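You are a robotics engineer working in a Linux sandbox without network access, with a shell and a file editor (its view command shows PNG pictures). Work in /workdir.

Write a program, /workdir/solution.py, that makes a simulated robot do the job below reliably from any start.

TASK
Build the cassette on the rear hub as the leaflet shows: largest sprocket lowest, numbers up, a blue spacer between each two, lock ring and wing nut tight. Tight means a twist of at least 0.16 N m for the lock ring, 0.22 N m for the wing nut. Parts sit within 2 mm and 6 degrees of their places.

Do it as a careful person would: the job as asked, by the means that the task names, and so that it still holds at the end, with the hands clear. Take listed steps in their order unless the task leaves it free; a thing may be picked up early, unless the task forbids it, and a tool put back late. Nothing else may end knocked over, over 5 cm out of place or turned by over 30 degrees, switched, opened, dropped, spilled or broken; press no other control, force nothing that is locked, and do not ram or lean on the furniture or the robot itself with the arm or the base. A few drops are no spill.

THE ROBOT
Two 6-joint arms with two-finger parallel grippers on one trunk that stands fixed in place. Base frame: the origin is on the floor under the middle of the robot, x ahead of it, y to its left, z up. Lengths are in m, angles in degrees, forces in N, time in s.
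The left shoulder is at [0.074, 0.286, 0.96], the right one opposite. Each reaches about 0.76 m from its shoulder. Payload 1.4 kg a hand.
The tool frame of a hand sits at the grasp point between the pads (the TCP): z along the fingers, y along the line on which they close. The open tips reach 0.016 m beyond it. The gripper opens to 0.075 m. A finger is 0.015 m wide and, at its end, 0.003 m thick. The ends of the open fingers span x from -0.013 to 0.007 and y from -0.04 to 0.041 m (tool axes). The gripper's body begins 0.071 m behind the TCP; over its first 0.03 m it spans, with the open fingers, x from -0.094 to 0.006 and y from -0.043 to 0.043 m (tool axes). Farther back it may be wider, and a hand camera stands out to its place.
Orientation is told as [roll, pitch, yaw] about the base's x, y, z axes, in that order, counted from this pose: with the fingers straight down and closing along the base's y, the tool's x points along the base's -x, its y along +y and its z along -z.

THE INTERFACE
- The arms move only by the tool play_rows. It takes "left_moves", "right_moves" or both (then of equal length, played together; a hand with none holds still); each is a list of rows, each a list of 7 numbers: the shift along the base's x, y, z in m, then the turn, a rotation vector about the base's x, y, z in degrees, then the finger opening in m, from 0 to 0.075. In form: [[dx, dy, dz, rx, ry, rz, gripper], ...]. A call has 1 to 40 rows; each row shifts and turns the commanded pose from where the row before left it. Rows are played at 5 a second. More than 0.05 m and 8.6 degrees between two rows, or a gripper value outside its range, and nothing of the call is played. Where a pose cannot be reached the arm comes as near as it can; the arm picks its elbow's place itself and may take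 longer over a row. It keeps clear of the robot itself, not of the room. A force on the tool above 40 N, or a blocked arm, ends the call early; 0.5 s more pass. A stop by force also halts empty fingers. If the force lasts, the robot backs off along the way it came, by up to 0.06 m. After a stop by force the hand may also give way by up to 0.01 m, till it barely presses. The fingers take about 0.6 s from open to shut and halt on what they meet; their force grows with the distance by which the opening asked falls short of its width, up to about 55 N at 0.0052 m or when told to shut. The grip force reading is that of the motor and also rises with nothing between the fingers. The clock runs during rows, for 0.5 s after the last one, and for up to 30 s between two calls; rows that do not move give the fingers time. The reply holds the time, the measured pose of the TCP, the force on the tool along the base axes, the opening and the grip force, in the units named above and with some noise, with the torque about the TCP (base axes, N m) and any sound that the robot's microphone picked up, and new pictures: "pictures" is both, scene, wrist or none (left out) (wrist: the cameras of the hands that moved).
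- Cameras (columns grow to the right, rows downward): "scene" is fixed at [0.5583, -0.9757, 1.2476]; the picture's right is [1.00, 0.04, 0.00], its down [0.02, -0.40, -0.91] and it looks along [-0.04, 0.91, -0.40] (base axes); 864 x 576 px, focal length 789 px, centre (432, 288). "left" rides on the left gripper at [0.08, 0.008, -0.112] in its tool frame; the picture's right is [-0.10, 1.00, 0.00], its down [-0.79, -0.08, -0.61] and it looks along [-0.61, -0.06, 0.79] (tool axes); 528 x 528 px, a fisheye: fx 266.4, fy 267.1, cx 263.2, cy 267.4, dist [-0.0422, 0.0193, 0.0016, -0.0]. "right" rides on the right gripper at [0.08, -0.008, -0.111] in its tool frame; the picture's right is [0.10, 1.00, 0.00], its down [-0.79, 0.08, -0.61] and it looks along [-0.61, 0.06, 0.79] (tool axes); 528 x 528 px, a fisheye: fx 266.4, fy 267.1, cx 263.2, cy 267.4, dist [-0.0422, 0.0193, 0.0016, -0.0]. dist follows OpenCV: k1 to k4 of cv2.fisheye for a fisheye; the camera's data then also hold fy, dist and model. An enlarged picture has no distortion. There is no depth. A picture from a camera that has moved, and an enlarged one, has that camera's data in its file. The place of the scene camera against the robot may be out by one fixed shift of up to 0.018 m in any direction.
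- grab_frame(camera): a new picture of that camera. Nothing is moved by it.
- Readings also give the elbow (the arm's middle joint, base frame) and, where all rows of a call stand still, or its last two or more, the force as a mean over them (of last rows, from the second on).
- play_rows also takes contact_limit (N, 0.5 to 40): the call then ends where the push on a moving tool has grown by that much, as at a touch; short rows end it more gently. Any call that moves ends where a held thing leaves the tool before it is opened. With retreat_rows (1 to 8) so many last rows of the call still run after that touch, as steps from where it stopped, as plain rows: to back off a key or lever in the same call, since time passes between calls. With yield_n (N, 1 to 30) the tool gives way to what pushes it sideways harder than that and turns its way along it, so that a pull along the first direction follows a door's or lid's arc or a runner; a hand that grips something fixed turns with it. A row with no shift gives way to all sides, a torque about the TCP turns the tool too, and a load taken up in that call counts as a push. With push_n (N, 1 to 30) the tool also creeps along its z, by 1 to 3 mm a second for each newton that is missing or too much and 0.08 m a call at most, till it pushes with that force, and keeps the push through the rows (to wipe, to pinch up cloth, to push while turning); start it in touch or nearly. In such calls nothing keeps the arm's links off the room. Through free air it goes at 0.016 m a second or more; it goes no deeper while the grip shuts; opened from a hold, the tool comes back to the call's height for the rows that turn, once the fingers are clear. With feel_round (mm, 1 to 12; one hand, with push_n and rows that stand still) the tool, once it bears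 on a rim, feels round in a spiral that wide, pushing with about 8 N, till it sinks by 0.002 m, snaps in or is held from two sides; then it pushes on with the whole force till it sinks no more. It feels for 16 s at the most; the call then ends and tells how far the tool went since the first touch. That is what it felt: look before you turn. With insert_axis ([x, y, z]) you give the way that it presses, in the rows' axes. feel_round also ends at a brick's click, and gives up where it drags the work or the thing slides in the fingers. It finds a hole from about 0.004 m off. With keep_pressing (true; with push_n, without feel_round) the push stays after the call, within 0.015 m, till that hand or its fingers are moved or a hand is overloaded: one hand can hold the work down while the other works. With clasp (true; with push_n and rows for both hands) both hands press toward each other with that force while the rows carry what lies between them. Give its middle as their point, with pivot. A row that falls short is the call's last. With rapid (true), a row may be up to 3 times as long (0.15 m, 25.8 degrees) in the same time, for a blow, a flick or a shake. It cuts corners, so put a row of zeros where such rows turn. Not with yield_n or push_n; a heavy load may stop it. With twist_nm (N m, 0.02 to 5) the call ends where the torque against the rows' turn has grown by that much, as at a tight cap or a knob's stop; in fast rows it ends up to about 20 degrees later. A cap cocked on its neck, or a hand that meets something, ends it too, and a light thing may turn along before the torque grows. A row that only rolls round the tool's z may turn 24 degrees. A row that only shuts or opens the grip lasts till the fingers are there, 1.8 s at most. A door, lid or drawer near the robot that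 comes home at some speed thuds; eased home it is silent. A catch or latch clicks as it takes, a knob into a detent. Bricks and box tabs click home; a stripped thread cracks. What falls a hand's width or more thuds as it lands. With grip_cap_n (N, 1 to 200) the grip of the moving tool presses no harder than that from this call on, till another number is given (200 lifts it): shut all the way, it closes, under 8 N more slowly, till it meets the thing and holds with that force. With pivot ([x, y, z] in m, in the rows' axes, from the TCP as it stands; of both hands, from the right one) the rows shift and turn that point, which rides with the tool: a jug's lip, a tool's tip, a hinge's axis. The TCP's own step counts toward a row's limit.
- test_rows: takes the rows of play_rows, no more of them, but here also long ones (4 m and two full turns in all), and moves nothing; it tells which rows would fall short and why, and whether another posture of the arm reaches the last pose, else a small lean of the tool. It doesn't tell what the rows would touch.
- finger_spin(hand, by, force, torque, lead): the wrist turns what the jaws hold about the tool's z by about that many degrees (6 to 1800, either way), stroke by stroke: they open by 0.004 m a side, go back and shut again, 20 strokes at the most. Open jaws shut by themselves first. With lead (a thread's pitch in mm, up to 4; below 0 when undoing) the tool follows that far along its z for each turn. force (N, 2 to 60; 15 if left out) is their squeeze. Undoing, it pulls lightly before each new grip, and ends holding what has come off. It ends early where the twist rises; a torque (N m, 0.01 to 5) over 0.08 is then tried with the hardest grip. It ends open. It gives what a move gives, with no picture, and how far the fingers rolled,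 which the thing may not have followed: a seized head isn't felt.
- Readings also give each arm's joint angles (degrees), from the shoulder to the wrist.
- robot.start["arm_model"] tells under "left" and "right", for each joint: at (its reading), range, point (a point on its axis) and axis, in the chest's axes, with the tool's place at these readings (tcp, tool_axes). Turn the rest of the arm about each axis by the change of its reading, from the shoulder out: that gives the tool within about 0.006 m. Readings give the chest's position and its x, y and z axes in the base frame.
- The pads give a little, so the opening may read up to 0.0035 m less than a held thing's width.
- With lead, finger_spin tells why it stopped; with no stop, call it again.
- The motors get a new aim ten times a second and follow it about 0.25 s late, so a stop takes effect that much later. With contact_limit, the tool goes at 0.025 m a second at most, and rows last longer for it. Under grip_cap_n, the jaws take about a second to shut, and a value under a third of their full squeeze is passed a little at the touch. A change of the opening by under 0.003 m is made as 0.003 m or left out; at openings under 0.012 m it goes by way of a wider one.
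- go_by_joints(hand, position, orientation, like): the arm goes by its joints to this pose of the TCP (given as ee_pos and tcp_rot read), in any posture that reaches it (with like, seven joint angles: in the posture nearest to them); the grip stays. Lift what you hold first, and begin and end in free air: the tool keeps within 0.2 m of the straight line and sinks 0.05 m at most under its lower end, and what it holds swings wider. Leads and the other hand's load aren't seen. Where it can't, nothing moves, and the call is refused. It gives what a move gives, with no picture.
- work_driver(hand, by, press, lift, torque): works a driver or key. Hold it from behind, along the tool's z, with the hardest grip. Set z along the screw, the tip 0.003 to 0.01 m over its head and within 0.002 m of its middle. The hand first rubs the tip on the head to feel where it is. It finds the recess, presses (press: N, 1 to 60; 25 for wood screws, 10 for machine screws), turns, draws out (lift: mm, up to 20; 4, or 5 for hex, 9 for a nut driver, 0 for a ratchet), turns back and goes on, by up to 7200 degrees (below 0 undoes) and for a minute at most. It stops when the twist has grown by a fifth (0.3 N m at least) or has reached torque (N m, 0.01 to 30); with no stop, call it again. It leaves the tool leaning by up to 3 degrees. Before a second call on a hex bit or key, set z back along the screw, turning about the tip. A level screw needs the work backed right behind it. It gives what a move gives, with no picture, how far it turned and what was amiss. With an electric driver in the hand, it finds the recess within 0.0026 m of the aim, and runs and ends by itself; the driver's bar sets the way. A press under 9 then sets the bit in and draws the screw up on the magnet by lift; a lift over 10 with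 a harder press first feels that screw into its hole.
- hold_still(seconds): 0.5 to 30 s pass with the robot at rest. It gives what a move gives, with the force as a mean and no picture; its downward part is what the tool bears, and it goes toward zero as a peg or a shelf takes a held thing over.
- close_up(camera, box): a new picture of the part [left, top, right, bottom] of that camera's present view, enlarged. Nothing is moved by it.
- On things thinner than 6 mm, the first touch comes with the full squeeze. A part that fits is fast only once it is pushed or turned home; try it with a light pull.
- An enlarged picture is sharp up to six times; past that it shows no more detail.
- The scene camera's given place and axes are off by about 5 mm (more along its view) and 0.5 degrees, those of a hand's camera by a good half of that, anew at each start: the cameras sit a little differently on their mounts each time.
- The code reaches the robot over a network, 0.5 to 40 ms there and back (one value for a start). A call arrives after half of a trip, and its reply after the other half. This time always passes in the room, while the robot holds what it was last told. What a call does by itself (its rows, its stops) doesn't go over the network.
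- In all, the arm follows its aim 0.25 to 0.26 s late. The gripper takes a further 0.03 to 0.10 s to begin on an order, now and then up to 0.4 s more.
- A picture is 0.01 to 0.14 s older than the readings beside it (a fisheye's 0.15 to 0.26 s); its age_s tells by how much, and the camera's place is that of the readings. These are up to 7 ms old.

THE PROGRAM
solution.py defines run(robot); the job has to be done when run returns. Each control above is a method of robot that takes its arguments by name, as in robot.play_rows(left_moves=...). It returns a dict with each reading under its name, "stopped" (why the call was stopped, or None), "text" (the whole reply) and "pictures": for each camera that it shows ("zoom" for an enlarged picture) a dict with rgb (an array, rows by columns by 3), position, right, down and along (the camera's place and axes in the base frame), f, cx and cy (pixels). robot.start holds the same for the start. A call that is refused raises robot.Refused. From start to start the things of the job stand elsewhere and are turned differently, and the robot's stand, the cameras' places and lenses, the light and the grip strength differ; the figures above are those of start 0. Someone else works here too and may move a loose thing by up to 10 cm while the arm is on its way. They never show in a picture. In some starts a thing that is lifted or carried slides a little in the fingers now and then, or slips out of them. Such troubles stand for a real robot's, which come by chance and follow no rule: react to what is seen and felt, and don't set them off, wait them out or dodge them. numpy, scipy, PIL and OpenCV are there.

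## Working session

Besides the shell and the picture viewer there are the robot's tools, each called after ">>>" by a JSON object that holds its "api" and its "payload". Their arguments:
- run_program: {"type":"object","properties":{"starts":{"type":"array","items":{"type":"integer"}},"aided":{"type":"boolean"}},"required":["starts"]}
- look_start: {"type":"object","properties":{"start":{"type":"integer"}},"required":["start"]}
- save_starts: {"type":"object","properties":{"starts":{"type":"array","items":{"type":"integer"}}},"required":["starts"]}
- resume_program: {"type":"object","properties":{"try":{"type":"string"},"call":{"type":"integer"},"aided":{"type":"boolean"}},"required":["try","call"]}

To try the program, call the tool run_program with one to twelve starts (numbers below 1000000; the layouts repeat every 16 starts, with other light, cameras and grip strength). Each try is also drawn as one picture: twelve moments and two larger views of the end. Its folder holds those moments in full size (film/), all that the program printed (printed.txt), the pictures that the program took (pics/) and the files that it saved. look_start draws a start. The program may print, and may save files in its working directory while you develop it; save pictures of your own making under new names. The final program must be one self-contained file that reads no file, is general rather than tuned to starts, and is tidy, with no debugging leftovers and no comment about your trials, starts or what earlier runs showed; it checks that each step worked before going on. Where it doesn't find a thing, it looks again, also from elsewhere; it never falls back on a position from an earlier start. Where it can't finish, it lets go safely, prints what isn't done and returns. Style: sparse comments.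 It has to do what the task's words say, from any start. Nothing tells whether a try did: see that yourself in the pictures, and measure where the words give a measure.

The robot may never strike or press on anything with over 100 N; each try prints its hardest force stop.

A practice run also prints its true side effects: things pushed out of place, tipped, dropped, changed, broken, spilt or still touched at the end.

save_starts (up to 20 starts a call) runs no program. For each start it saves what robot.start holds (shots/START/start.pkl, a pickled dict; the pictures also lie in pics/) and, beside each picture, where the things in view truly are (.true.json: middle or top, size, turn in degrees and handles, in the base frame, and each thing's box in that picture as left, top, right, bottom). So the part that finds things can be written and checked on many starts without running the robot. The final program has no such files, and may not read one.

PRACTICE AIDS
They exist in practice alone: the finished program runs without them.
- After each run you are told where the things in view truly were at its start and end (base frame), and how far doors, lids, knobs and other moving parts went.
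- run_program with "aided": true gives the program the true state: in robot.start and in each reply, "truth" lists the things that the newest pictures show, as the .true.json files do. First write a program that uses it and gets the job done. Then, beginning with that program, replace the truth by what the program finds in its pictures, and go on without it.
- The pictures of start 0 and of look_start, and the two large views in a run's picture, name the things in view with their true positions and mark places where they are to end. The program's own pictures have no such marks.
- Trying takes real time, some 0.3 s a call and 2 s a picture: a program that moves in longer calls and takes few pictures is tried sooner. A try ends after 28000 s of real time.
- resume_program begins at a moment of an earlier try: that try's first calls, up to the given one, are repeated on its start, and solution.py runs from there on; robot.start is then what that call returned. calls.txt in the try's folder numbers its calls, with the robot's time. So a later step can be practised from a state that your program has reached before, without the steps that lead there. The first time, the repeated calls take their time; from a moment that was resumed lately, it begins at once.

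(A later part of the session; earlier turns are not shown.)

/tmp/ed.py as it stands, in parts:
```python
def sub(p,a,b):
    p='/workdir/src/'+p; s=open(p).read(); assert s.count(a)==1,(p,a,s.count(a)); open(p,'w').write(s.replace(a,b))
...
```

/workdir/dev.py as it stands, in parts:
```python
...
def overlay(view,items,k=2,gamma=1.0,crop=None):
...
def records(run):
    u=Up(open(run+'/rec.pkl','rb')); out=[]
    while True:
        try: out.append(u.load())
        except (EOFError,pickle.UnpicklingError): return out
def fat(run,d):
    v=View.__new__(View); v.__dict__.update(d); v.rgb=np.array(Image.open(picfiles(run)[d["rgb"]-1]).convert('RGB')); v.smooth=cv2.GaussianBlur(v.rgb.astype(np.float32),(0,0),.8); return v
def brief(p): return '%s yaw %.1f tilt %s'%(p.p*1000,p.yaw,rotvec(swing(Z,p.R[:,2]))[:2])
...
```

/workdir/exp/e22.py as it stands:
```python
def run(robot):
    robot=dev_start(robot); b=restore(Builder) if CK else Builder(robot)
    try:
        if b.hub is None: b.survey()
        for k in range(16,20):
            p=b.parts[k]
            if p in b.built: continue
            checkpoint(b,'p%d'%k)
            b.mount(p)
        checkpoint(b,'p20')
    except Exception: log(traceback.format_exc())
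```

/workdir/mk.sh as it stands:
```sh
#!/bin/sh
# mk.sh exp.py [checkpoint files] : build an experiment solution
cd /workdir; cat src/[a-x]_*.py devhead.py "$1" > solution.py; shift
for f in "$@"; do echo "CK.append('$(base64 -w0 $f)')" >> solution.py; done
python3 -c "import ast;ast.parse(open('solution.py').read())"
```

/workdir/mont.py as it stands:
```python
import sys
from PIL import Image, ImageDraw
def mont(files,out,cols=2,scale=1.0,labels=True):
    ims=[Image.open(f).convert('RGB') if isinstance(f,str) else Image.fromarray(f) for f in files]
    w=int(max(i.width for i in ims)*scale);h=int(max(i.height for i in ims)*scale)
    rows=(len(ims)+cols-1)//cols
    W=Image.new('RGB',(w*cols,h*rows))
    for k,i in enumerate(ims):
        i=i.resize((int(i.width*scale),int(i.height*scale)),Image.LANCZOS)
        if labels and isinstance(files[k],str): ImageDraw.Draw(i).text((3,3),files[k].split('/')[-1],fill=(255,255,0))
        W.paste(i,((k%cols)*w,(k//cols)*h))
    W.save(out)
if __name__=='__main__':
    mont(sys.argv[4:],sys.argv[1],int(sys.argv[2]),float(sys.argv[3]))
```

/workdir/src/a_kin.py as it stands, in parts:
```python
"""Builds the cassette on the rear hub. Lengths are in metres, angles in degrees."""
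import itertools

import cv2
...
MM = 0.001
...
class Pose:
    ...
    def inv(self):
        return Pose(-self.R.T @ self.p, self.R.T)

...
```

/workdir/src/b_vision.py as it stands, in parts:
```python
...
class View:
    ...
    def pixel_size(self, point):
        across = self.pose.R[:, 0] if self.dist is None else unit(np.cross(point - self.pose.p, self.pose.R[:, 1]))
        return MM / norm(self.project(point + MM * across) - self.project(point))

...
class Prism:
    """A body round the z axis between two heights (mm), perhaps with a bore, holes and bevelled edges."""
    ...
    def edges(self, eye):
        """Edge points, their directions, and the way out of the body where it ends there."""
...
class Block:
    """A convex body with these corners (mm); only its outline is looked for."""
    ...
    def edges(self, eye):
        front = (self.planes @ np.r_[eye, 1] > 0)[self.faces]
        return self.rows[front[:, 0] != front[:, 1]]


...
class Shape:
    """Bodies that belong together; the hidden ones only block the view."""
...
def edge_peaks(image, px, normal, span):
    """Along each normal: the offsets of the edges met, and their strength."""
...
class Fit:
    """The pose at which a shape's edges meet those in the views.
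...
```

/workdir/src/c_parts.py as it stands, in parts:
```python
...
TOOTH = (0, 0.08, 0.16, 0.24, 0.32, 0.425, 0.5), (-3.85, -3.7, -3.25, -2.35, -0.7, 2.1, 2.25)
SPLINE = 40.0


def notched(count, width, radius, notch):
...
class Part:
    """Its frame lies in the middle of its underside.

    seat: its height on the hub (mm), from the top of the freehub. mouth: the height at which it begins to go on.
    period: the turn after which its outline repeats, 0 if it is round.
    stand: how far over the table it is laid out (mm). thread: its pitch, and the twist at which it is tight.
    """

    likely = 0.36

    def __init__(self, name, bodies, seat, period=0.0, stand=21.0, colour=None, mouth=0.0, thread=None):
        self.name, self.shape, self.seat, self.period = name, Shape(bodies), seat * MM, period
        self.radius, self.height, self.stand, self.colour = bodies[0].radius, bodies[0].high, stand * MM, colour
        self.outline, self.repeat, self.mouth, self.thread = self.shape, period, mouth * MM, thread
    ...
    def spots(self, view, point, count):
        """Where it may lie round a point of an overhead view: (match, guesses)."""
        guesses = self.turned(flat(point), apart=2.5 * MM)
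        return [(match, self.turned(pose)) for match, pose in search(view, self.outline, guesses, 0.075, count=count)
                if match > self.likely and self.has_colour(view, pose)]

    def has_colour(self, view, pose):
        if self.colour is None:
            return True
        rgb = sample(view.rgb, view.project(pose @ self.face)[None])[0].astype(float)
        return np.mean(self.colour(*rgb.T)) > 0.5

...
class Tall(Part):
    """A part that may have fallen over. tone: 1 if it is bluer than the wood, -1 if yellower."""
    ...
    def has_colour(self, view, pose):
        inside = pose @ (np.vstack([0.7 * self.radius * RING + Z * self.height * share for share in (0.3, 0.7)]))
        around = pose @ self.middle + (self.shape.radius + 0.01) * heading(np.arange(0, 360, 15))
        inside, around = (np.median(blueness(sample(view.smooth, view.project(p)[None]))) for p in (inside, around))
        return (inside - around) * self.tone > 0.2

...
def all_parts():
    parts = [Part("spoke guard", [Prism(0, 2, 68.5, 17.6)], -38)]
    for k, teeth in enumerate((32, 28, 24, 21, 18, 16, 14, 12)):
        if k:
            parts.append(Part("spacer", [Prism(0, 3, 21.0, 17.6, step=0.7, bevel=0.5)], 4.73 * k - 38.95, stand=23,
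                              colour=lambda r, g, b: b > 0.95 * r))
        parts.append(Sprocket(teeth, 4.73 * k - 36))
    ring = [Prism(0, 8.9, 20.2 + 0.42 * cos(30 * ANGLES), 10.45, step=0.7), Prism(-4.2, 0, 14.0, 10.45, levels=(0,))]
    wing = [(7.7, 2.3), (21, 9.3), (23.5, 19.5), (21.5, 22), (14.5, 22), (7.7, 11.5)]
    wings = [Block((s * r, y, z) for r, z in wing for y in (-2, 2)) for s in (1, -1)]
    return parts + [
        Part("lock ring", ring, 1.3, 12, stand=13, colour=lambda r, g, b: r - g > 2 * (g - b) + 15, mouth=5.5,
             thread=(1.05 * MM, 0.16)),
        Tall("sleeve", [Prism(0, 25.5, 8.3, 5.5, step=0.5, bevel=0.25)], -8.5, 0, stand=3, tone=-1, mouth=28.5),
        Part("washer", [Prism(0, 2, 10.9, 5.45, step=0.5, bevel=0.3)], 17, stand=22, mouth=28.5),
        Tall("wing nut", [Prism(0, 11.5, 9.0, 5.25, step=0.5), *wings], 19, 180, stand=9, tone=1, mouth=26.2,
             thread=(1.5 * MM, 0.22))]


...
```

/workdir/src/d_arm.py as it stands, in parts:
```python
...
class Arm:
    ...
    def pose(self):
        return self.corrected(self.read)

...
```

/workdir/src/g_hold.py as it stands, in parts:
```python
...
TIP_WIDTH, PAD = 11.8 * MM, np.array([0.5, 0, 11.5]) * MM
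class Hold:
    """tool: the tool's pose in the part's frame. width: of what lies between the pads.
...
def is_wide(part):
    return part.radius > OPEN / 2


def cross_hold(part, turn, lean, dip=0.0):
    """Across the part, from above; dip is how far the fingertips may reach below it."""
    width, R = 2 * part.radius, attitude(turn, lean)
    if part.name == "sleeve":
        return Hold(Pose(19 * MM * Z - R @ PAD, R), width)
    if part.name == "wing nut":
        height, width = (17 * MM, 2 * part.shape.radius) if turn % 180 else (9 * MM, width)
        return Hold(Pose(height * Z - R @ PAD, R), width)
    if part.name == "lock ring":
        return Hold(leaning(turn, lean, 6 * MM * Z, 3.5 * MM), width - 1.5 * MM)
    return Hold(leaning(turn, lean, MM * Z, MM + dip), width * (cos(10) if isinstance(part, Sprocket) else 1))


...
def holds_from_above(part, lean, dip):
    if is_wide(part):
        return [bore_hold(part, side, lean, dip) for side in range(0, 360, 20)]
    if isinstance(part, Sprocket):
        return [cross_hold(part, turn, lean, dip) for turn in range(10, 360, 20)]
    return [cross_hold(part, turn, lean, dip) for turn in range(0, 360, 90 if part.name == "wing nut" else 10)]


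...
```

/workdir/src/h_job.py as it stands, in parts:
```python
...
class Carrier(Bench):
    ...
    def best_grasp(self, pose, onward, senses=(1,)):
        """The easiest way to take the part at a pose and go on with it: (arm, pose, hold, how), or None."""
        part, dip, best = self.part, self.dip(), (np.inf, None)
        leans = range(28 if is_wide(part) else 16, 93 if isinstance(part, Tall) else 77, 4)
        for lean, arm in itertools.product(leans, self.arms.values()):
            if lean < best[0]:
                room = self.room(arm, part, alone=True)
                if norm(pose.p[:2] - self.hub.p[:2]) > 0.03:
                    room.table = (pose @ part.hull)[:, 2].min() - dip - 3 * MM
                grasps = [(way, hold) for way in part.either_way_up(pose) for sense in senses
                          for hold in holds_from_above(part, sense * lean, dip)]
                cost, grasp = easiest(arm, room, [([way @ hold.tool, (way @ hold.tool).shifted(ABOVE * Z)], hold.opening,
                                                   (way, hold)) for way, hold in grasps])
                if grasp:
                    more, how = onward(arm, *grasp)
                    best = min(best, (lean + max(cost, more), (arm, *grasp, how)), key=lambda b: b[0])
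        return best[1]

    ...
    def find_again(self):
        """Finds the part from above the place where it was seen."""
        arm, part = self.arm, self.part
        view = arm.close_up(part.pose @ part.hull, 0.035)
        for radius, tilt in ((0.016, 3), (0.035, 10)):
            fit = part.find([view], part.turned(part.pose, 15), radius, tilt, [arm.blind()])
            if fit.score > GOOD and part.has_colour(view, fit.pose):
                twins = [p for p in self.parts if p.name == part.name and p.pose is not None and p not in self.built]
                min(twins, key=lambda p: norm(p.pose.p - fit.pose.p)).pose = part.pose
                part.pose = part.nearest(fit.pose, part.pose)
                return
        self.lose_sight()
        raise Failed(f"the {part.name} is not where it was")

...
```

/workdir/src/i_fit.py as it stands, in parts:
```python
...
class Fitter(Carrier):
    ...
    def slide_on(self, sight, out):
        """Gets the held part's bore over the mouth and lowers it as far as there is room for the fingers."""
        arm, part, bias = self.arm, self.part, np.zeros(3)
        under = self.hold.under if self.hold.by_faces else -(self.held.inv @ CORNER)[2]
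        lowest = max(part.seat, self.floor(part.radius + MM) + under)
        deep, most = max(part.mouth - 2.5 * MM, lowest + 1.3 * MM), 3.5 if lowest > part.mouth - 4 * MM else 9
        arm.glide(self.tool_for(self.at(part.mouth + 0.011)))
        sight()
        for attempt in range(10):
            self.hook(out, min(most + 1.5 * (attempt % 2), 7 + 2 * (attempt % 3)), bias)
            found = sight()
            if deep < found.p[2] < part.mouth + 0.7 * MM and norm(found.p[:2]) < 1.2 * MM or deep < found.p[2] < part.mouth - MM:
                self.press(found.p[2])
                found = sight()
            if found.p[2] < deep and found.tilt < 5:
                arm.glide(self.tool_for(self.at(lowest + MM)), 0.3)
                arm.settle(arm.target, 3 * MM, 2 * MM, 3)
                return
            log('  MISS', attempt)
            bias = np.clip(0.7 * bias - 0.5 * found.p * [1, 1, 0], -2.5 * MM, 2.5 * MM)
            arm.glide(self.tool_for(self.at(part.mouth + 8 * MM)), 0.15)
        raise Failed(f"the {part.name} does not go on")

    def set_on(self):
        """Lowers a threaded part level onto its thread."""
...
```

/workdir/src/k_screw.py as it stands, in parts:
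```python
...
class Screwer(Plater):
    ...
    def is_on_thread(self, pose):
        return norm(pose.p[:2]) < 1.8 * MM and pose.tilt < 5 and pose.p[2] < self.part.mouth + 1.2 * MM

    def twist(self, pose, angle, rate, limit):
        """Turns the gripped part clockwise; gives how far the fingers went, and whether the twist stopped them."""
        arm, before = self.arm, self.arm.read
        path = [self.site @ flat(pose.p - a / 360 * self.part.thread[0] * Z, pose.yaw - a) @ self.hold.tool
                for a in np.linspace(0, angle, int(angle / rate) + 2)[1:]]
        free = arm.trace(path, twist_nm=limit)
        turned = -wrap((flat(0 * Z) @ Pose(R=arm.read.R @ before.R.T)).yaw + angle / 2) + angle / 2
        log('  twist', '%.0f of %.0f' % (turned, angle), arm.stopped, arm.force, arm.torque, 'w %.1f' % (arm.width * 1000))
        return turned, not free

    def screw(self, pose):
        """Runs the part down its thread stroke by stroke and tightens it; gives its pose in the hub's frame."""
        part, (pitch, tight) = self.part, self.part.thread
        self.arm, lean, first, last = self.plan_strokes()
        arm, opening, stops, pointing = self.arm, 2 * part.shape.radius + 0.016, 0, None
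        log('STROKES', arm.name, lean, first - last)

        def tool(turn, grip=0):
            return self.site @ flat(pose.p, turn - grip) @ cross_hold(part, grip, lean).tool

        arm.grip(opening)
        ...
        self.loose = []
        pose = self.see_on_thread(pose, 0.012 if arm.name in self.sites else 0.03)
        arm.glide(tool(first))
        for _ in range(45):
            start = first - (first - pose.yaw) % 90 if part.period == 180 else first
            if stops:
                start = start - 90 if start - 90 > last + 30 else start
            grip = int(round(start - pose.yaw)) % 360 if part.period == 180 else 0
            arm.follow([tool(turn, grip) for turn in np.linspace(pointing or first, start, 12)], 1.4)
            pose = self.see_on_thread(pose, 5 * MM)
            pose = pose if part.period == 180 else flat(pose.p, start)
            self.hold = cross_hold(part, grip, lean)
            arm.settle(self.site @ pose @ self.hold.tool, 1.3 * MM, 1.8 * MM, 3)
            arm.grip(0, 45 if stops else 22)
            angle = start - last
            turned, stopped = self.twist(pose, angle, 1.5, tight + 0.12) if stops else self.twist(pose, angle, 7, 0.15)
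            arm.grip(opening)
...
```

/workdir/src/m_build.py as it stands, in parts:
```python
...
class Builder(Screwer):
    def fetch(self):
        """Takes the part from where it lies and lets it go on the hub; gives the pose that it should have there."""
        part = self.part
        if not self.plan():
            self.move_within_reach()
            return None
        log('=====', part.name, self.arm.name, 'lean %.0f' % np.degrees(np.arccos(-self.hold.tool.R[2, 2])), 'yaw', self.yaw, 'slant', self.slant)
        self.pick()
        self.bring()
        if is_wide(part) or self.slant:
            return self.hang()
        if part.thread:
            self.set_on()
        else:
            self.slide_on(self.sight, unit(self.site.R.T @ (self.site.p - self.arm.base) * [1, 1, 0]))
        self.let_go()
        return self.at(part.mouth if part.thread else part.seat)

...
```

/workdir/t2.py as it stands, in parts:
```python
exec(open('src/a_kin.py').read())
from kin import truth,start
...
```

View /tmp/m.png

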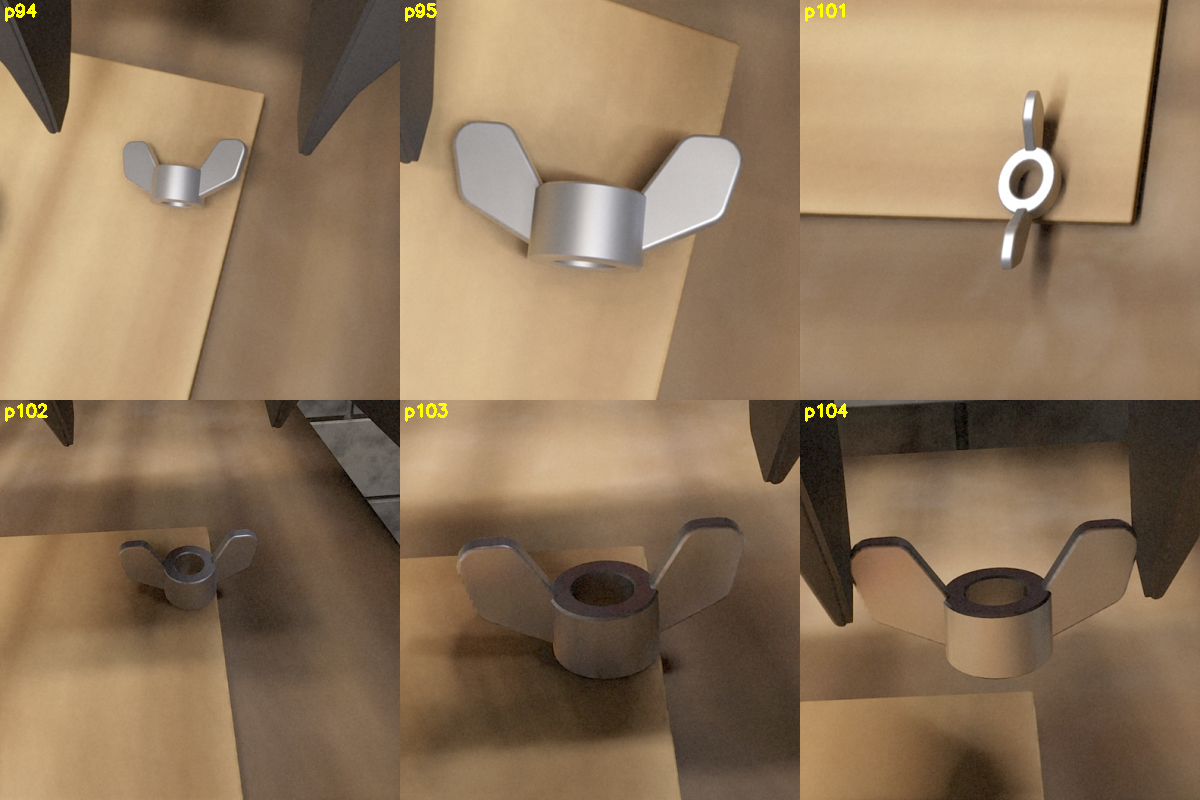

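```bash
cd /workdir && sed -n '278,305p' runs/038_start7/calls.txt | cut -c1-260; cat src/b_vision.py | sed -n '1,334p'
```

```text
278 362.6 s play_rows
279 366.4 s play_rows
280 367.1 s play_rows
281 367.9 s play_rows
282 367.9 s close_up
283 370.7 s play_rows
284 371.4 s play_rows
285 371.5 s close_up
286 372.4 s play_rows
287 374.3 s play_rows
288 376.2 s play_rows
289 378.1 s play_rows
290 380.1 s play_rows
291 382.0 s play_rows
292 383.9 s play_rows
293 385.8 s play_rows
294 387.8 s play_rows
295 389.5 s play_rows
296 391.0 s play_rows
297 392.8 s play_rows
298 394.3 s play_rows
299 395.8 s play_rows
300 396.5 s play_rows
301 396.6 s close_up
302 401.4 s play_rows
303 402.1 s play_rows
304 402.2 s close_up
305 402.2 s close_up


# ---------------------------------------------------------------- pictures

class View:
    """A picture and the pose of its camera."""

    def __init__(self, picture, pose):
        self.rgb, self.pose = picture["rgb"], pose
        self.smooth = cv2.GaussianBlur(self.rgb.astype(np.float32), (0, 0), 0.8)
        self.focal = np.array([picture["f"], picture.get("fy", picture["f"])])
        self.centre = np.array([picture["cx"], picture["cy"]])
        self.dist = picture["dist"] if picture.get("model") == "fisheye" else None

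    def project(self, points):
        d = self.pose.inv @ points
        if self.dist is None:
            scale = 1 / np.maximum(d[..., 2], MM)
        else:
            r = np.hypot(d[..., 0], d[..., 1]) + 1e-12
            t = np.arctan2(r, d[..., 2])
            scale = t * np.polyval([*self.dist[::-1], 1], t * t) / r
        return d[..., :2] * scale[..., None] * self.focal + self.centre

    def shows(self, px, margin=2):
        size = np.array(self.rgb.shape[1::-1])
        return ((px > margin) & (px < size - 1 - margin)).all(-1)

    def pixel_size(self, point):
        across = self.pose.R[:, 0] if self.dist is None else unit(np.cross(point - self.pose.p, self.pose.R[:, 1]))
        return MM / norm(self.project(point + MM * across) - self.project(point))

    def grain(self, shrink):
        """Edge direction as a doubled angle, of length near 1 where there is a clear edge."""
        image = cv2.resize(np.sqrt(self.rgb.astype(np.float32)) * 16, None, fx=shrink, fy=shrink,
                           interpolation=cv2.INTER_AREA)
        gx, gy = (cv2.Sobel(image, -1, k, 1 - k) / 8 for k in (1, 0))
        field = np.dstack([(gx * gx - gy * gy).sum(2), (2 * gx * gy).sum(2)])
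        return cv2.GaussianBlur(field / ((gx * gx + gy * gy).sum(2, keepdims=True) + 60), (0, 0), 0.8)


def overhead(view, centre, half, pixel=0.7 * MM):
    """The view as a camera in the same place would give it, looking straight down."""
    offsets = np.arange(-half, half, pixel)
    px = view.project(centre + offsets[None, :, None] * X - offsets[:, None, None] * Y)
    foot = (view.pose.p - centre) / pixel
    return View({"rgb": sample(view.rgb, px), "f": foot[2], "cx": half / pixel + foot[0], "cy": half / pixel - foot[1]},
                Pose(view.pose.p, np.diag([1.0, -1.0, -1.0])))


def camera_pose(picture):
    axes = np.array([picture["right"], picture["down"], picture["along"]], float).T
    u, _, vt = np.linalg.svd(axes)
    return Pose(picture["position"], u @ vt)


def sample(image, px):
    px = px.astype(np.float32)
    return cv2.remap(image, px[..., 0], px[..., 1], cv2.INTER_LINEAR, borderMode=cv2.BORDER_REPLICATE)


# ---------------------------------------------------------------- shapes

ANGLES = np.arange(0, 360, 0.25)


class Outline:
    """A closed curve, given by its radius (mm) at each of ANGLES."""

    def __init__(self, radius, step=1.0):
        self.radius = (radius + 0 * ANGLES) * MM
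        curve = heading(ANGLES) * self.radius[:, None]
        curve = np.vstack([curve, curve[:1]])
        run = np.r_[0, np.linalg.norm(np.diff(curve, axis=0), axis=1).cumsum()]
        at = np.linspace(0, run[-1], int(run[-1] / (step * MM)), endpoint=False)
        before, self.points, after = (
            np.stack([np.interp(at + d, run, c, period=run[-1]) for c in curve.T], -1)
            for d in (-0.4 * MM, 0, 0.4 * MM))
        self.out = unit(np.cross(after - before, Z))
        smooth = np.linalg.norm(after - before, axis=1) > 0.75 * MM
        self.points, self.out = self.points[smooth], self.out[smooth]

    def beyond(self, points):
        """How far the points lie outside, radially."""
        k = np.rint(atan(points[..., 1], points[..., 0]) * 4).astype(int) % len(ANGLES)
        return np.hypot(points[..., 0], points[..., 1]) - self.radius[k]


class Prism:
    """A body round the z axis between two heights (mm), perhaps with a bore, holes and bevelled edges."""

    def __init__(self, low, high, rim, bore=None, holes=(), step=1.0, levels=(0, 1), bevel=0.0):
        self.low, self.high, self.levels, self.bevel = low * MM, high * MM, levels, bevel * MM
        self.rim = Outline(rim, step)
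        self.bore = None if bore is None else Outline(bore, min(step, 0.7))
        self.radius = self.rim.radius.max()
        self.holes = [(np.array(at) * MM, Outline(r, step)) for at, r in holes]

    def hides(self, points, eye):
        ray = eye - points
        rise = np.where(abs(ray[:, 2]) < 1e-9, 1e-9, ray[:, 2])
        skin = 0.1 * MM + self.bevel
        t = np.sort([(self.low + skin - points[:, 2]) / rise, (self.high - skin - points[:, 2]) / rise], 0)
        run = (ray[:, :2] ** 2).sum(1) + 1e-12
        middle, half = -(points[:, :2] * ray[:, :2]).sum(1) / run, self.radius / np.sqrt(run)
        first = np.maximum.reduce([t[0], middle - half, 0 * run])
        last = np.minimum.reduce([t[1], middle + half, 1 + 0 * run])
        way = points + np.linspace(first, last, 13)[..., None] * ray
        solid = self.rim.beyond(way) < -0.1 * MM
        if self.bore is not None:
            solid &= self.bore.beyond(way) > 0.1 * MM
        return solid.any(0) & (first < last)

    def edges(self, eye):
        """Edge points, their directions, and the way out of the body where it ends there."""
        curves = [(self.rim.points, self.rim.out)] + [(at + h.points, -h.out) for at, h in self.holes]
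        if self.bore is not None:
            curves.append((self.bore.points, -self.bore.out))
        points, out = (np.vstack(c) for c in zip(*curves))
        along, facing = np.cross(Z, out), ((eye - points) * out).sum(1) > 0
        found = [np.zeros((0, 9))]
        for level in self.levels:
            z, up = (self.low, self.high)[level], 2 * level - 1
            face = (eye[2] - z) * up > 0
            keep = facing | face
            way = np.where((facing != face)[:, None], unit(out + up * Z), 0)
            on_wall = (facing != face) & ((((eye - points - z * Z) * way).sum(1) > 0) == face)
            inset = np.where(on_wall[:, None], up * Z, out) * self.bevel
            found.append(np.hstack([points + z * Z - inset, along, way])[keep])
        if self.high - self.low > 4 * MM:
            rim = heading(ANGLES) * self.rim.radius[:, None]
            side = wrap(atan(eye[1] - rim[:, 1], eye[0] - rim[:, 0]) - azimuth(eye))
            heights = np.arange(self.low + MM, self.high - 0.9 * MM, 0.7 * MM)[:, None]
            for k in (side.argmin(), side.argmax()):
                found.append(np.r_[rim[k], Z, unit(rim[k])] + heights * np.r_[Z, np.zeros(6)])
        return np.vstack(found)


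class Block:
    """A convex body with these corners (mm); only its outline is looked for."""

    def __init__(self, corners, step=0.5):
        hull = ConvexHull(np.array(list(corners)) * MM)
        self.planes, rows, faces = hull.equations, [], []
        for face, neighbours in enumerate(hull.neighbors):
            for k, other in enumerate(neighbours):
                a, b = hull.points[np.delete(hull.simplices[face], k)]
                pair = self.planes[[face, other], :3]
                if other > face and pair[0] @ pair[1] < 0.9999:
                    for t in np.arange(0.4 * MM, norm(b - a) - 0.3 * MM, step * MM):
                        rows.append(np.r_[a + t * unit(b - a), unit(b - a), unit(pair.sum(0))])
                        faces.append((face, other))
        self.rows, self.faces = np.array(rows), np.array(faces)
        self.radius = np.hypot(*hull.points[:, :2].T).max()
        self.points = np.vstack([hull.points, self.rows[::round(12 / step), :3]])

    def hides(self, points, eye):
        here = points @ self.planes[:, :3].T + self.planes[:, 3] + 0.1 * MM
        rate = (eye - points) @ self.planes[:, :3].T + 1e-12
        t = -here / rate
        return np.where(rate < 0, t, 0).max(1).clip(0) < np.where(rate > 0, t, 1).min(1).clip(None, 1)

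    def edges(self, eye):
        front = (self.planes @ np.r_[eye, 1] > 0)[self.faces]
        return self.rows[front[:, 0] != front[:, 1]]


class Placed:
    """A body at a pose within a shape."""

    def __init__(self, body, pose):
        self.body, self.pose, self.back, self.radius = body, pose, pose.inv, body.radius

    def hides(self, points, eye):
        return self.body.hides(self.back @ points, self.back @ eye)

    def edges(self, eye):
        e = self.body.edges(self.back @ eye)
        return np.hstack([self.pose @ e[:, :3], e[:, 3:6] @ self.pose.R.T, e[:, 6:] @ self.pose.R.T])


class Shape:
    """Bodies that belong together; the hidden ones only block the view."""

    def __init__(self, bodies, hidden=()):
        self.bodies, self.solids = bodies, [*bodies, *hidden]
        self.radius = max(body.radius for body in bodies)

    def hides(self, points, eye):
        hidden = np.zeros(len(points), bool)
        for body in self.solids:
            hidden[~hidden] = body.hides(points[~hidden], eye)
        return hidden

    def edges(self, view, pose, others=()):
        """What the view should show: points in the shape's frame, pixels, normals, which are outline."""
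        eye = pose.inv @ view.pose.p
        e = np.vstack([body.edges(eye) for body in self.bodies])
        e = e[view.shows(view.project(pose @ e[:, :3]))]
        e = e[~self.hides(e[:, :3], eye)]
        for shape, at in others:
            e = e[~shape.hides(at.inv @ pose @ e[:, :3], at.inv @ view.pose.p)]
        px = view.project(pose @ e[:, :3])
        along, out = (view.project(pose @ (e[:, :3] + 0.1 * MM * e[:, k:k + 3])) - px for k in (3, 6))
        normal = unit(along[:, ::-1] * [1, -1])
        side = (normal * out).sum(1)
        return e[:, :3], px, normal * np.where(side < 0, -1, 1)[:, None], abs(side) > 1e-9


# ---------------------------------------------------------------- fitting shapes to pictures

def correlate(field, px, normal):
    """How well the edges match the field, for each shift."""
    low = np.floor(px.min(0)).astype(int)
    at = np.rint(px - low).astype(int)
    template = np.zeros((*(at.max(0) + 1)[::-1], 2), np.float32)
    doubled = np.stack([normal[:, 0] ** 2 - normal[:, 1] ** 2, 2 * normal[:, 0] * normal[:, 1]], -1)
    np.add.at(template, (at[:, 1], at[:, 0]), doubled / len(px))
    return cv2.matchTemplate(field, template, cv2.TM_CCORR)


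def summits(score, count, apart):
    """The highest points of a map, as (value, pixel)."""
    score = score.copy()
    for _ in range(count):
        _, best, _, at = cv2.minMaxLoc(score)
        cv2.circle(score, at, int(apart), -1, -1)
        yield best, np.array(at)


def search(view, shape, guesses, radius, others=(), count=1):
    """Slides each guess across the view; gives (match, pose) where they match best, the best first."""
    size = view.pixel_size(guesses[0].p)
    shrink = min(1.0, size / (0.45 * MM))
    reach, field = int(radius / size * shrink) + 2, view.grain(shrink)
    field = np.pad(field, ((reach + 2, reach + 2),) * 2 + ((0, 0),))
    found = []
    for guess in guesses:
        _, px, normal, _ = shape.edges(view, guess, others)
        if len(px) < 20:
            continue
        px = (px + 0.5) * shrink - 0.5
        low, high = np.floor(px.min(0)).astype(int) + 2, np.rint(px.max(0)).astype(int) + 2 * reach + 3
        score = correlate(field[low[1]:high[1], low[0]:high[0]], px, normal)
        across = view.pose.R.T[:2] * MM
        gain = view.project(guess.p + across) - view.project(guess.p)
        for best, at in summits(score, count, shape.radius / size * shrink):
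            found.append((best, guess.shifted(np.linalg.solve(gain.T, (at - reach) / shrink) @ across)))
    return sorted(found, key=lambda f: -f[0])


def edge_peaks(image, px, normal, span):
    """Along each normal: the offsets of the edges met, and their strength."""
    steps = np.arange(-span - 1, span + 1.1, 0.5)
    line = px[:, None] + steps[:, None] * normal[:, None]
    along = normal[:, None, ::-1] * [1, -1]
    across = sample(image, line + 0.5 * normal[:, None]) - sample(image, line - 0.5 * normal[:, None])
    slant = sample(image, line + 0.5 * along) - sample(image, line - 0.5 * along)
    s = np.linalg.norm(across, axis=2)
    before, here, after = s[:, :-2], s[:, 1:-1], s[:, 2:]
    peak = (here > before) & (here >= after) & (np.linalg.norm(slant, axis=2)[:, 1:-1] < 0.5 * here)
    offset = steps[1:-1] + 0.25 * (before - after) / np.minimum(before + after - 2 * here, -1e-6)
    return np.where(peak, offset, 0), np.where(peak, here ** 2 / (here ** 2 + 40), 0)


def agreement(view, shape, pose, others=()):
    """How well the shape's edges meet those in the view, as it stands."""
    _, px, normal, _ = shape.edges(view, pose, others)
    if not len(px):
        return 0.0
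    offset, strength = edge_peaks(view.smooth, px, normal, 3)
    return (strength / (1 + (offset / 1.2) ** 2)).max(1).mean()


class Fit:
    """The pose at which a shape's edges meet those in the views.

    loose: how far the guess may be out, in m along and in degrees about its own axes.
    score: the share of the edges that were found. doubt: the covariance of the position.
    """

    def __init__(self, views, shape, guess, loose, others=(), spans=(8, 5, 3, 2, 2), start=None):
        self.pose, self.score, self.doubt = start or guess, 0.0, np.eye(3)
        self.guess, self.prior, self.swell = guess, np.diag(1 / np.r_[loose, 0.5] ** 2), 0.0
        for span in spans:
            edges = [shape.edges(view, self.pose, others) for view in views]
            if min(len(e[0]) for e in edges) < 12:
                self.score = 0.0
                return
            peaks = [edge_peaks(view.smooth, e[1], e[2], span) for view, e in zip(views, edges)]
            offset, strength = (np.vstack(p) for p in zip(*peaks))
            outline = np.hstack([e[3] for e in edges])
            for width in (0.6 * span, 0.45 * span, 0.35 * span):
                self.step(views, edges, offset, strength, outline, width)

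    def step(self, views, edges, offset, strength, outline, width):
        def shown(pose):
            return np.hstack([((v.project(pose @ p) - px) * n).sum(1) for v, (p, px, n, _) in zip(views, edges)])

        def moved(x):
            return self.pose @ Pose(x[:3], rot(x[3:6]))

        now, nudge = shown(self.pose), np.r_[[0.01 * MM] * 3, [0.02] * 3]
        slope = np.stack([(shown(moved(d)) - now) / d.sum() for d in np.diag(nudge)] + [outline], -1)
        miss = offset - (now + self.swell * outline)[:, None]
        weight = strength / (1 + (miss / width) ** 2) ** 2
        rows, best = np.arange(len(now)), weight.argmax(1)
        miss, weight = miss[rows, best], weight[rows, best] * np.where(outline, 1.0, 0.4)
        close = (abs(miss) < 1.0) * np.minimum(1, 3 * strength[rows, best])
        self.score = float(np.average(close, weights=np.where(outline, 1.0, 0.4)))
        off = self.guess.inv @ self.pose
        weighted = slope.T * weight / (2 * width ** 2)
        info = weighted @ slope + self.prior
        x = np.linalg.solve(info, weighted @ miss - self.prior @ np.r_[off.p, rotvec(off.R), self.swell])
        self.doubt = self.pose.R @ np.linalg.inv(info)[:3, :3] @ self.pose.R.T
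        self.pose, self.swell = moved(x), self.swell + x[6]


def locate(views, shape, guesses, radius, slack=(1, 1, 1), others=(), tries=3, rise=None):
    """The best fit within a radius of any of the guesses, turned from it by about the slack, raised by about the rise."""
    ray = guesses[0].p - views[0].pose.p
    pace = max(np.clip(1.2 * MM * norm(ray) / shape.radius, 3 * MM, 10 * MM), len(guesses) * radius / 60)
    depths = np.arange(-int(radius / pace), int(radius / pace) + 1) * pace
    starts = search(views[0], shape, [g.shifted(unit(ray) * d) for d in depths for g in guesses], radius, others)
    starts = [start for _, start in starts[:tries]]

    def fit_from(start, **options):
        guess = min(guesses, key=lambda g: norm(g.R - start.R))
        return Fit(views, shape, guess, [radius, radius, rise or radius, *slack], others, start=start, **options)

    fits = [fit_from(start) for start in starts]
    if not any(fit.score > 0.7 for fit in fits):
        fits += [fit_from(start, spans=(20, 14, 10, 7, 5, 3, 2, 2)) for start in guesses[:1] + starts[:2]]
    return max(fits, key=lambda fit: fit.score)
```

```bash
cd /workdir && cat > /tmp/f.py <<'EOF'
from dev import *
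run='runs/038_start7'
R=records(run)
def get(k,w): return [r for r in R if r['views'][0]['rgb']==k and r['where'].startswith(w)][-1]
ims=[]
for k in (117,115,108):
    h,s=get(k,'see_held'),get(k,'see_site'); v=fat(run,h['views'][0]); cam=s['pose'].inv@v.pose.p; p=s['pose'].inv@h['pose']
    ray=p.p-cam; t=-(cam[:2]@ray[:2])/(ray[:2]@ray[:2])
    print(k,'cam',cam*1e3,'nut',brief(p),'scale %.4f'%t,(cam+t*ray)*1e3)
    ims.append(overlay(v,[(h['shape'],h['pose']),(s['shape'],s['pose'],[(h['shape'],h['pose'])])],k=2,gamma=.6,crop=700)[::-1,::-1].copy())
    if k==117: ims.append(overlay(v,[(h['shape'],h['pose'])],k=3,gamma=.6,crop=700)[::-1,::-1].copy())
mont(ims,'/tmp/m.png',2,1)
EOF
python3 - < /tmp/f.py
```

```text
117 cam [ -49.06 -139.51   45.02] nut [-1.13 -2.37 26.15] yaw 160.5 tilt [-2.78  1.57] scale 1.0180 [-0.27  0.09 25.81]
115 cam [ -49.89 -135.3    48.25] nut [ 0.68  2.12 28.66] yaw 159.5 tilt [-1.27  0.51] scale 0.9848 [-0.09  0.03 28.96]
108 cam [ -50.79 -118.87  109.76] nut [ 0.71  1.07 31.95] yaw 160.0 tilt [-0.47  0.2 ] scale 0.9903 [ 0.21 -0.09 32.7 ]
```

View /tmp/m.png

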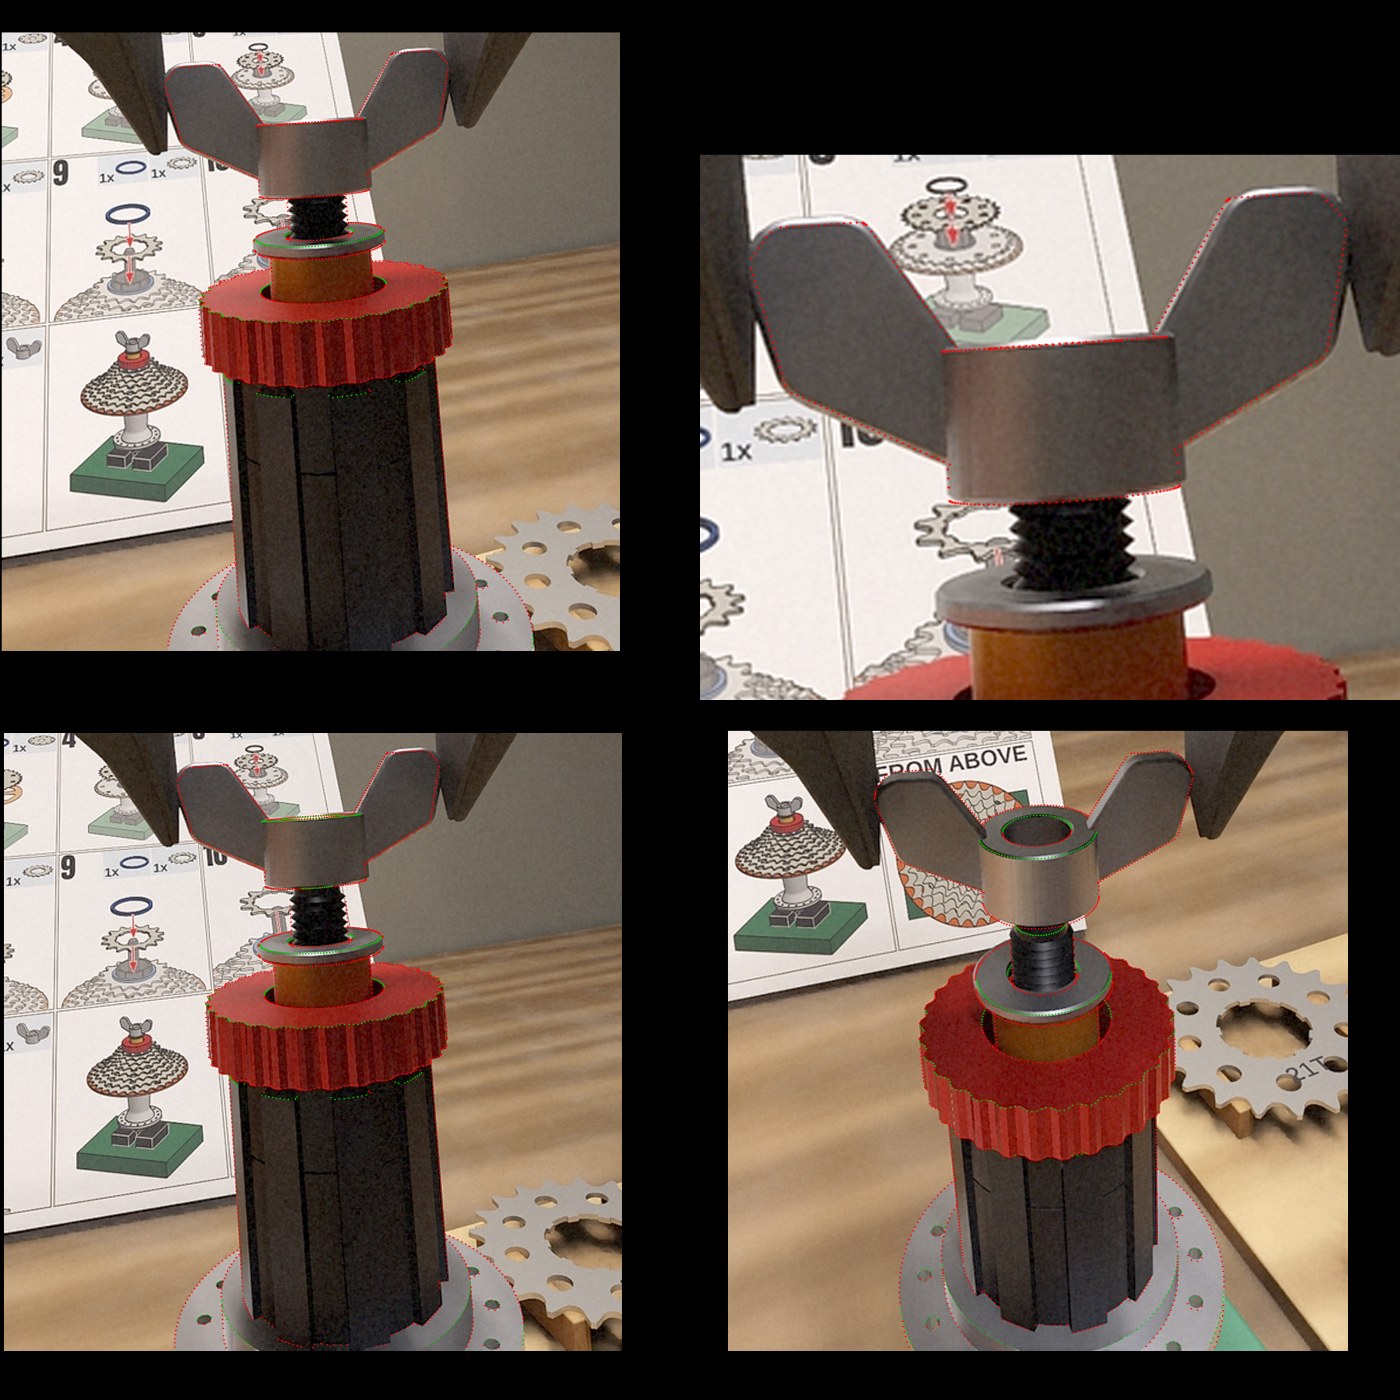

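```bash
cd /workdir && cat > /tmp/f.py <<'EOF'
from dev import *
from scipy.optimize import minimize
run='runs/038_start7'
R=records(run)
def get(k,w): return [r for r in R if r['views'][0]['rgb']==k and r['where'].startswith(w)][-1]
items=[]
for k,w in ((117,'see_held'),(115,'see_held'),(108,'see_held'),(104,'see_held'),(105,'see_held'),(95,'look'),(103,'look'),(101,'find'),(94,'find')):
    h=get(k,w); items.append([fat(run,h['views'][0]),h['pose'],h['a'][2] if len(h['a'])>2 else h['k'].get('others',())])
site=get(117,'see_site')['pose']
def shape(x):
    Rb,H,Rh,t,bev=x[:5]; w=x[5:].reshape(-1,2)
    wing=[(7.7,w[0,1]),*w[1:-1],(7.7,w[-1,1])]
    return Shape([Prism(0,H,Rb,Rh,step=.5,bevel=bev*MM*1000),*[Block((s*r,y,z) for r,z in wing for y in (-t,t)) for s in (1,-1)]])
x=np.r_[9,11.5,5.25,1.7,0.2,np.array([(7.7,2.3),(20,8.5),(21.6,10.3),(23.6,19),(23,21),(21,22.2),(16,22.2),(14.2,21),(7.7,11.5)]).ravel()]
def agree(v,sh,p,o):
    _,px,n,ol=sh.edges(v,p,o); off,st=edge_peaks(v.smooth,px,n,3)
    s=v.pixel_size(p.p)/(.12*MM)
    return (st/(1+(off*s/1.3)**2)).max(1).mean()
for rnd in range(4):
    sh=shape(x)
    for it in items: f=Fit([it[0]],sh,it[1],[.004]*3+[5,5,5],it[2],spans=(4,3,2,2)); it[1]=f.pose; print('%.2f/%.1f'%(f.score,f.swell),end=' ')
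    cam=site.inv@items[0][0].pose.p; p=site.inv@items[0][1]; ray=p.p-cam; k=-(cam[:2]@ray[:2])/(ray[:2]@ray[:2]); print('scale',k,brief(p))
    x=x*k; x[5]=x[-2]=7.7
    for it in items: c=it[0].pose.p; it[1]=Pose(c+k*(it[1].p-c),it[1].R)
    if rnd==3: break
    f=lambda x:-sum(agree(v,shape_x,p,o) for shape_x in [shape(x)] for v,p,o in items)
    best=f(x)
    for d in (.25,.1):
        for i in range(len(x)):
            if i in (5,len(x)-2): continue
            for sg in (1,-1):
                for _ in range(3):
                    y=x.copy(); y[i]+=sg*d
                    if y[4]<0: break
                    c=f(y)
                    if c<best-1e-3: best,x=c,y
                    else: break
    print(-best/len(items),x)
print(x)
sh=shape(x)
mont([overlay(v,[(sh,p,o)],k=3,gamma=.6,crop=450)[::-1,::-1].copy() for v,p,o in items[:6]],'/tmp/m.png',3,1)
EOF
timeout 570 python3 - < /tmp/f.py
```

```text
0.70/-0.2 0.61/-0.7 0.75/0.3 0.73/0.7 0.86/0.2 0.59/0.2 0.66/0.0 0.80/-0.2 0.75/0.2 scale 1.0254112048814834 [-1.2  -3.46 26.31] yaw 159.3 tilt [-2.7   0.95]
0.5411759100420148 [ 9.23 11.89  5.48  1.74  0.21  7.7   2.11 20.66  8.72 22.15 10.31 24.3  19.48 23.68 21.53 21.53 22.66 16.16 22.76 14.56 21.78  7.7  11.44]
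0.73/-0.7 0.66/-0.4 0.83/0.1 0.82/0.3 0.87/0.0 0.61/-0.0 0.73/0.2 0.81/-0.2 0.76/0.1 scale 1.01288788500275 [-0.64 -1.77 25.92] yaw 160.4 tilt [-3.01  0.89]
0.5641089366466501 [ 9.35 12.05  5.55  1.77  0.21  7.7   2.14 20.92  8.83 22.43 10.59 24.71 19.93 24.09 21.81 21.81 22.96 16.71 23.06 14.75 22.06  7.7  11.34]
0.74/-0.7 0.69/-0.2 0.85/0.2 0.84/0.4 0.87/0.1 0.61/0.0 0.74/0.3 0.80/-0.1 0.76/0.1 scale 1.0010787619610155 [-0.11 -0.13 25.68] yaw 160.5 tilt [-2.97  0.93]
0.5638681265257597 [ 9.36 12.06  5.56  1.77  0.21  7.7   2.14 20.95  8.84 22.46 10.71 24.74 19.71 24.12 21.83 21.93 22.98 16.73 23.08 14.76 22.09  7.7  11.35]
0.74/-0.7 0.68/-0.0 0.83/0.2 0.85/0.4 0.88/0.1 0.66/0.0 0.72/0.4 0.81/-0.1 0.76/0.1 scale 1.000244528092003 [-0.09 -0.01 25.66] yaw 160.2 tilt [-2.95  0.95]
[ 9.36 12.06  5.56  1.77  0.21  7.7   2.14 20.95  8.84 22.46 10.71 24.75 19.71 24.12 21.84 21.94 22.99 16.74 23.09 14.77 22.09  7.7  11.35]
```

```bash
cd /workdir && cat > /tmp/f.py <<'EOF'
exec(open('/workdir/ed.py').read())
sub('c_parts.py',"""    wing = [(7.7, 2.3), (21, 9.3), (23.5, 19.5), (21.5, 22), (14.5, 22), (7.7, 11.5)]
    wings = [Block((s * r, y, z) for r, z in wing for y in (-2, 2)) for s in (1, -1)]
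""","""    wing = zip((7.7, 20.85, 22.35, 24.6, 24, 21.8, 16.65, 14.7, 7.7), (2.1, 8.8, 10.65, 19.6, 21.7, 22.9, 22.95, 22, 11.3))
    wing = np.array([(r, y, z) for r, z in wing for y in (-1.76, 1.76)])
    nut = [Prism(0, 12, 9.3, 5.5, step=0.5, bevel=0.2), Block(wing), Block(wing * [-1, 1, 1])]
""")
sub('c_parts.py',"""             thread=(1.05 * MM, 0.16)),
        Tall("sleeve", [Prism(0, 25.5, 8.3, 5.5,""","""             thread=Thread(5.5 * MM, 1.05 * MM, 0.16)),
        Tall("sleeve", [Prism(0, 25.5, 8.3, 5.5,""")
sub('c_parts.py',"""        Tall("wing nut", [Prism(0, 11.5, 9.0, 5.25, step=0.5), *wings], 19, 180, stand=9, tone=1, mouth=26.2,
             thread=(1.5 * MM, 0.22))]""","""        Tall("wing nut", nut, 19, 180, stand=9, tone=1, mouth=28.5, thread=Thread(25.9 * MM, 1.5 * MM, 0.22))]""")
sub('c_parts.py',"""SPLINE = 40.0
""","""SPLINE = 40.0
Thread = collections.namedtuple("Thread", "start pitch tight")
""")
sub('c_parts.py',"""(mm). thread: its pitch, and the twist at which it is tight.""","""(mm).""")
sub('a_kin.py',"import itertools\n","import collections\nimport itertools\n")
sub('c_parts.py',"""if match > self.likely and self.has_colour(view, pose)]
""","""if match > self.likely and self.has_colour(view, pose)]

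    def stands_out(self, view, pose):
        \"\"\"Whether it has its look as it lies on the bench.\"\"\"
        return self.has_colour(view, pose)
""")
sub('c_parts.py',"""    def has_colour(self, view, pose):
        inside =""","""    def stands_out(self, view, pose):
        inside =""")
sub('f_bench.py',"part.has_colour(view","part.stands_out(view")
sub('h_job.py',"part.has_colour(view","part.stands_out(view")
sub('g_hold.py',"""        height, width = (17 * MM, 2 * part.shape.radius) if turn % 180 else (9 * MM, width)
        return Hold(Pose(height * Z - R @ PAD, R), width)
""","""        height, width = (18.5 * MM, 2 * part.shape.radius) if turn % 180 else (9 * MM, width)
        return Hold(Pose(height * Z - R @ PAD, R), width, 200)
""")
sub('g_hold.py',"""range(0, 360, 90 if part.name == "wing nut" else 10)]""","""((90, 270) if part.name == "wing nut" else range(0, 360, 10))]""")
sub('h_job.py',"""        leans = range(28 if is_wide(part) else 16, 93""","""        leans = range(28 if is_wide(part) or part.period == 180 else 16, 93""")
sub('i_fit.py',"""        lowest = max(part.seat, self.floor""","""        lowest = max(part.thread.start if part.thread else part.seat, self.floor""")
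sub('k_screw.py',"pose.p[2] < self.part.mouth + 1.2 * MM","pose.p[2] < self.part.thread.start + 1.2 * MM")
sub('k_screw.py',"self.part.thread[0]","self.part.thread.pitch")
sub('k_screw.py',"part, (pitch, tight) = self.part","part, (_, pitch, tight) = self.part")
sub('k_screw.py',"start, 12)], 1.4)","start, 12)])")
sub('m_build.py',"""        if part.thread:
            self.set_on()""","""        if part.name == "lock ring":
            self.set_on()""")
sub('m_build.py',"part.mouth if part.thread else part.seat","part.thread.start if part.thread else part.seat")
EOF
python3 - < /tmp/f.py; grep -n "has_colour\|stands_out" src/*.py
./mk.sh exp/e22.py
```

```text
src/c_parts.py:61:                if match > self.likely and self.has_colour(view, pose)]
src/c_parts.py:63:    def stands_out(self, view, pose):
src/c_parts.py:65:        return self.has_colour(view, pose)
src/c_parts.py:67:    def has_colour(self, view, pose):
src/c_parts.py:128:    def stands_out(self, view, pose):
src/f_bench.py:94:            if fit.score > GOOD and part.stands_out(view, fit.pose):
src/h_job.py:92:            if fit.score > GOOD and part.stands_out(view, fit.pose):
src/i_fit.py:101:        return under.pose.inv @ fit.pose if fit.score > GOOD and part.has_colour(view, fit.pose) else None
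```

```bash
cd /workdir && sed -i 's/Prism(0, 25.5, 8.3, 5.5,/Prism(0, 25.6, 8.4, 5.5,/' src/c_parts.py && ./mk.sh exp/e22.py
```

```text
(no output)
```

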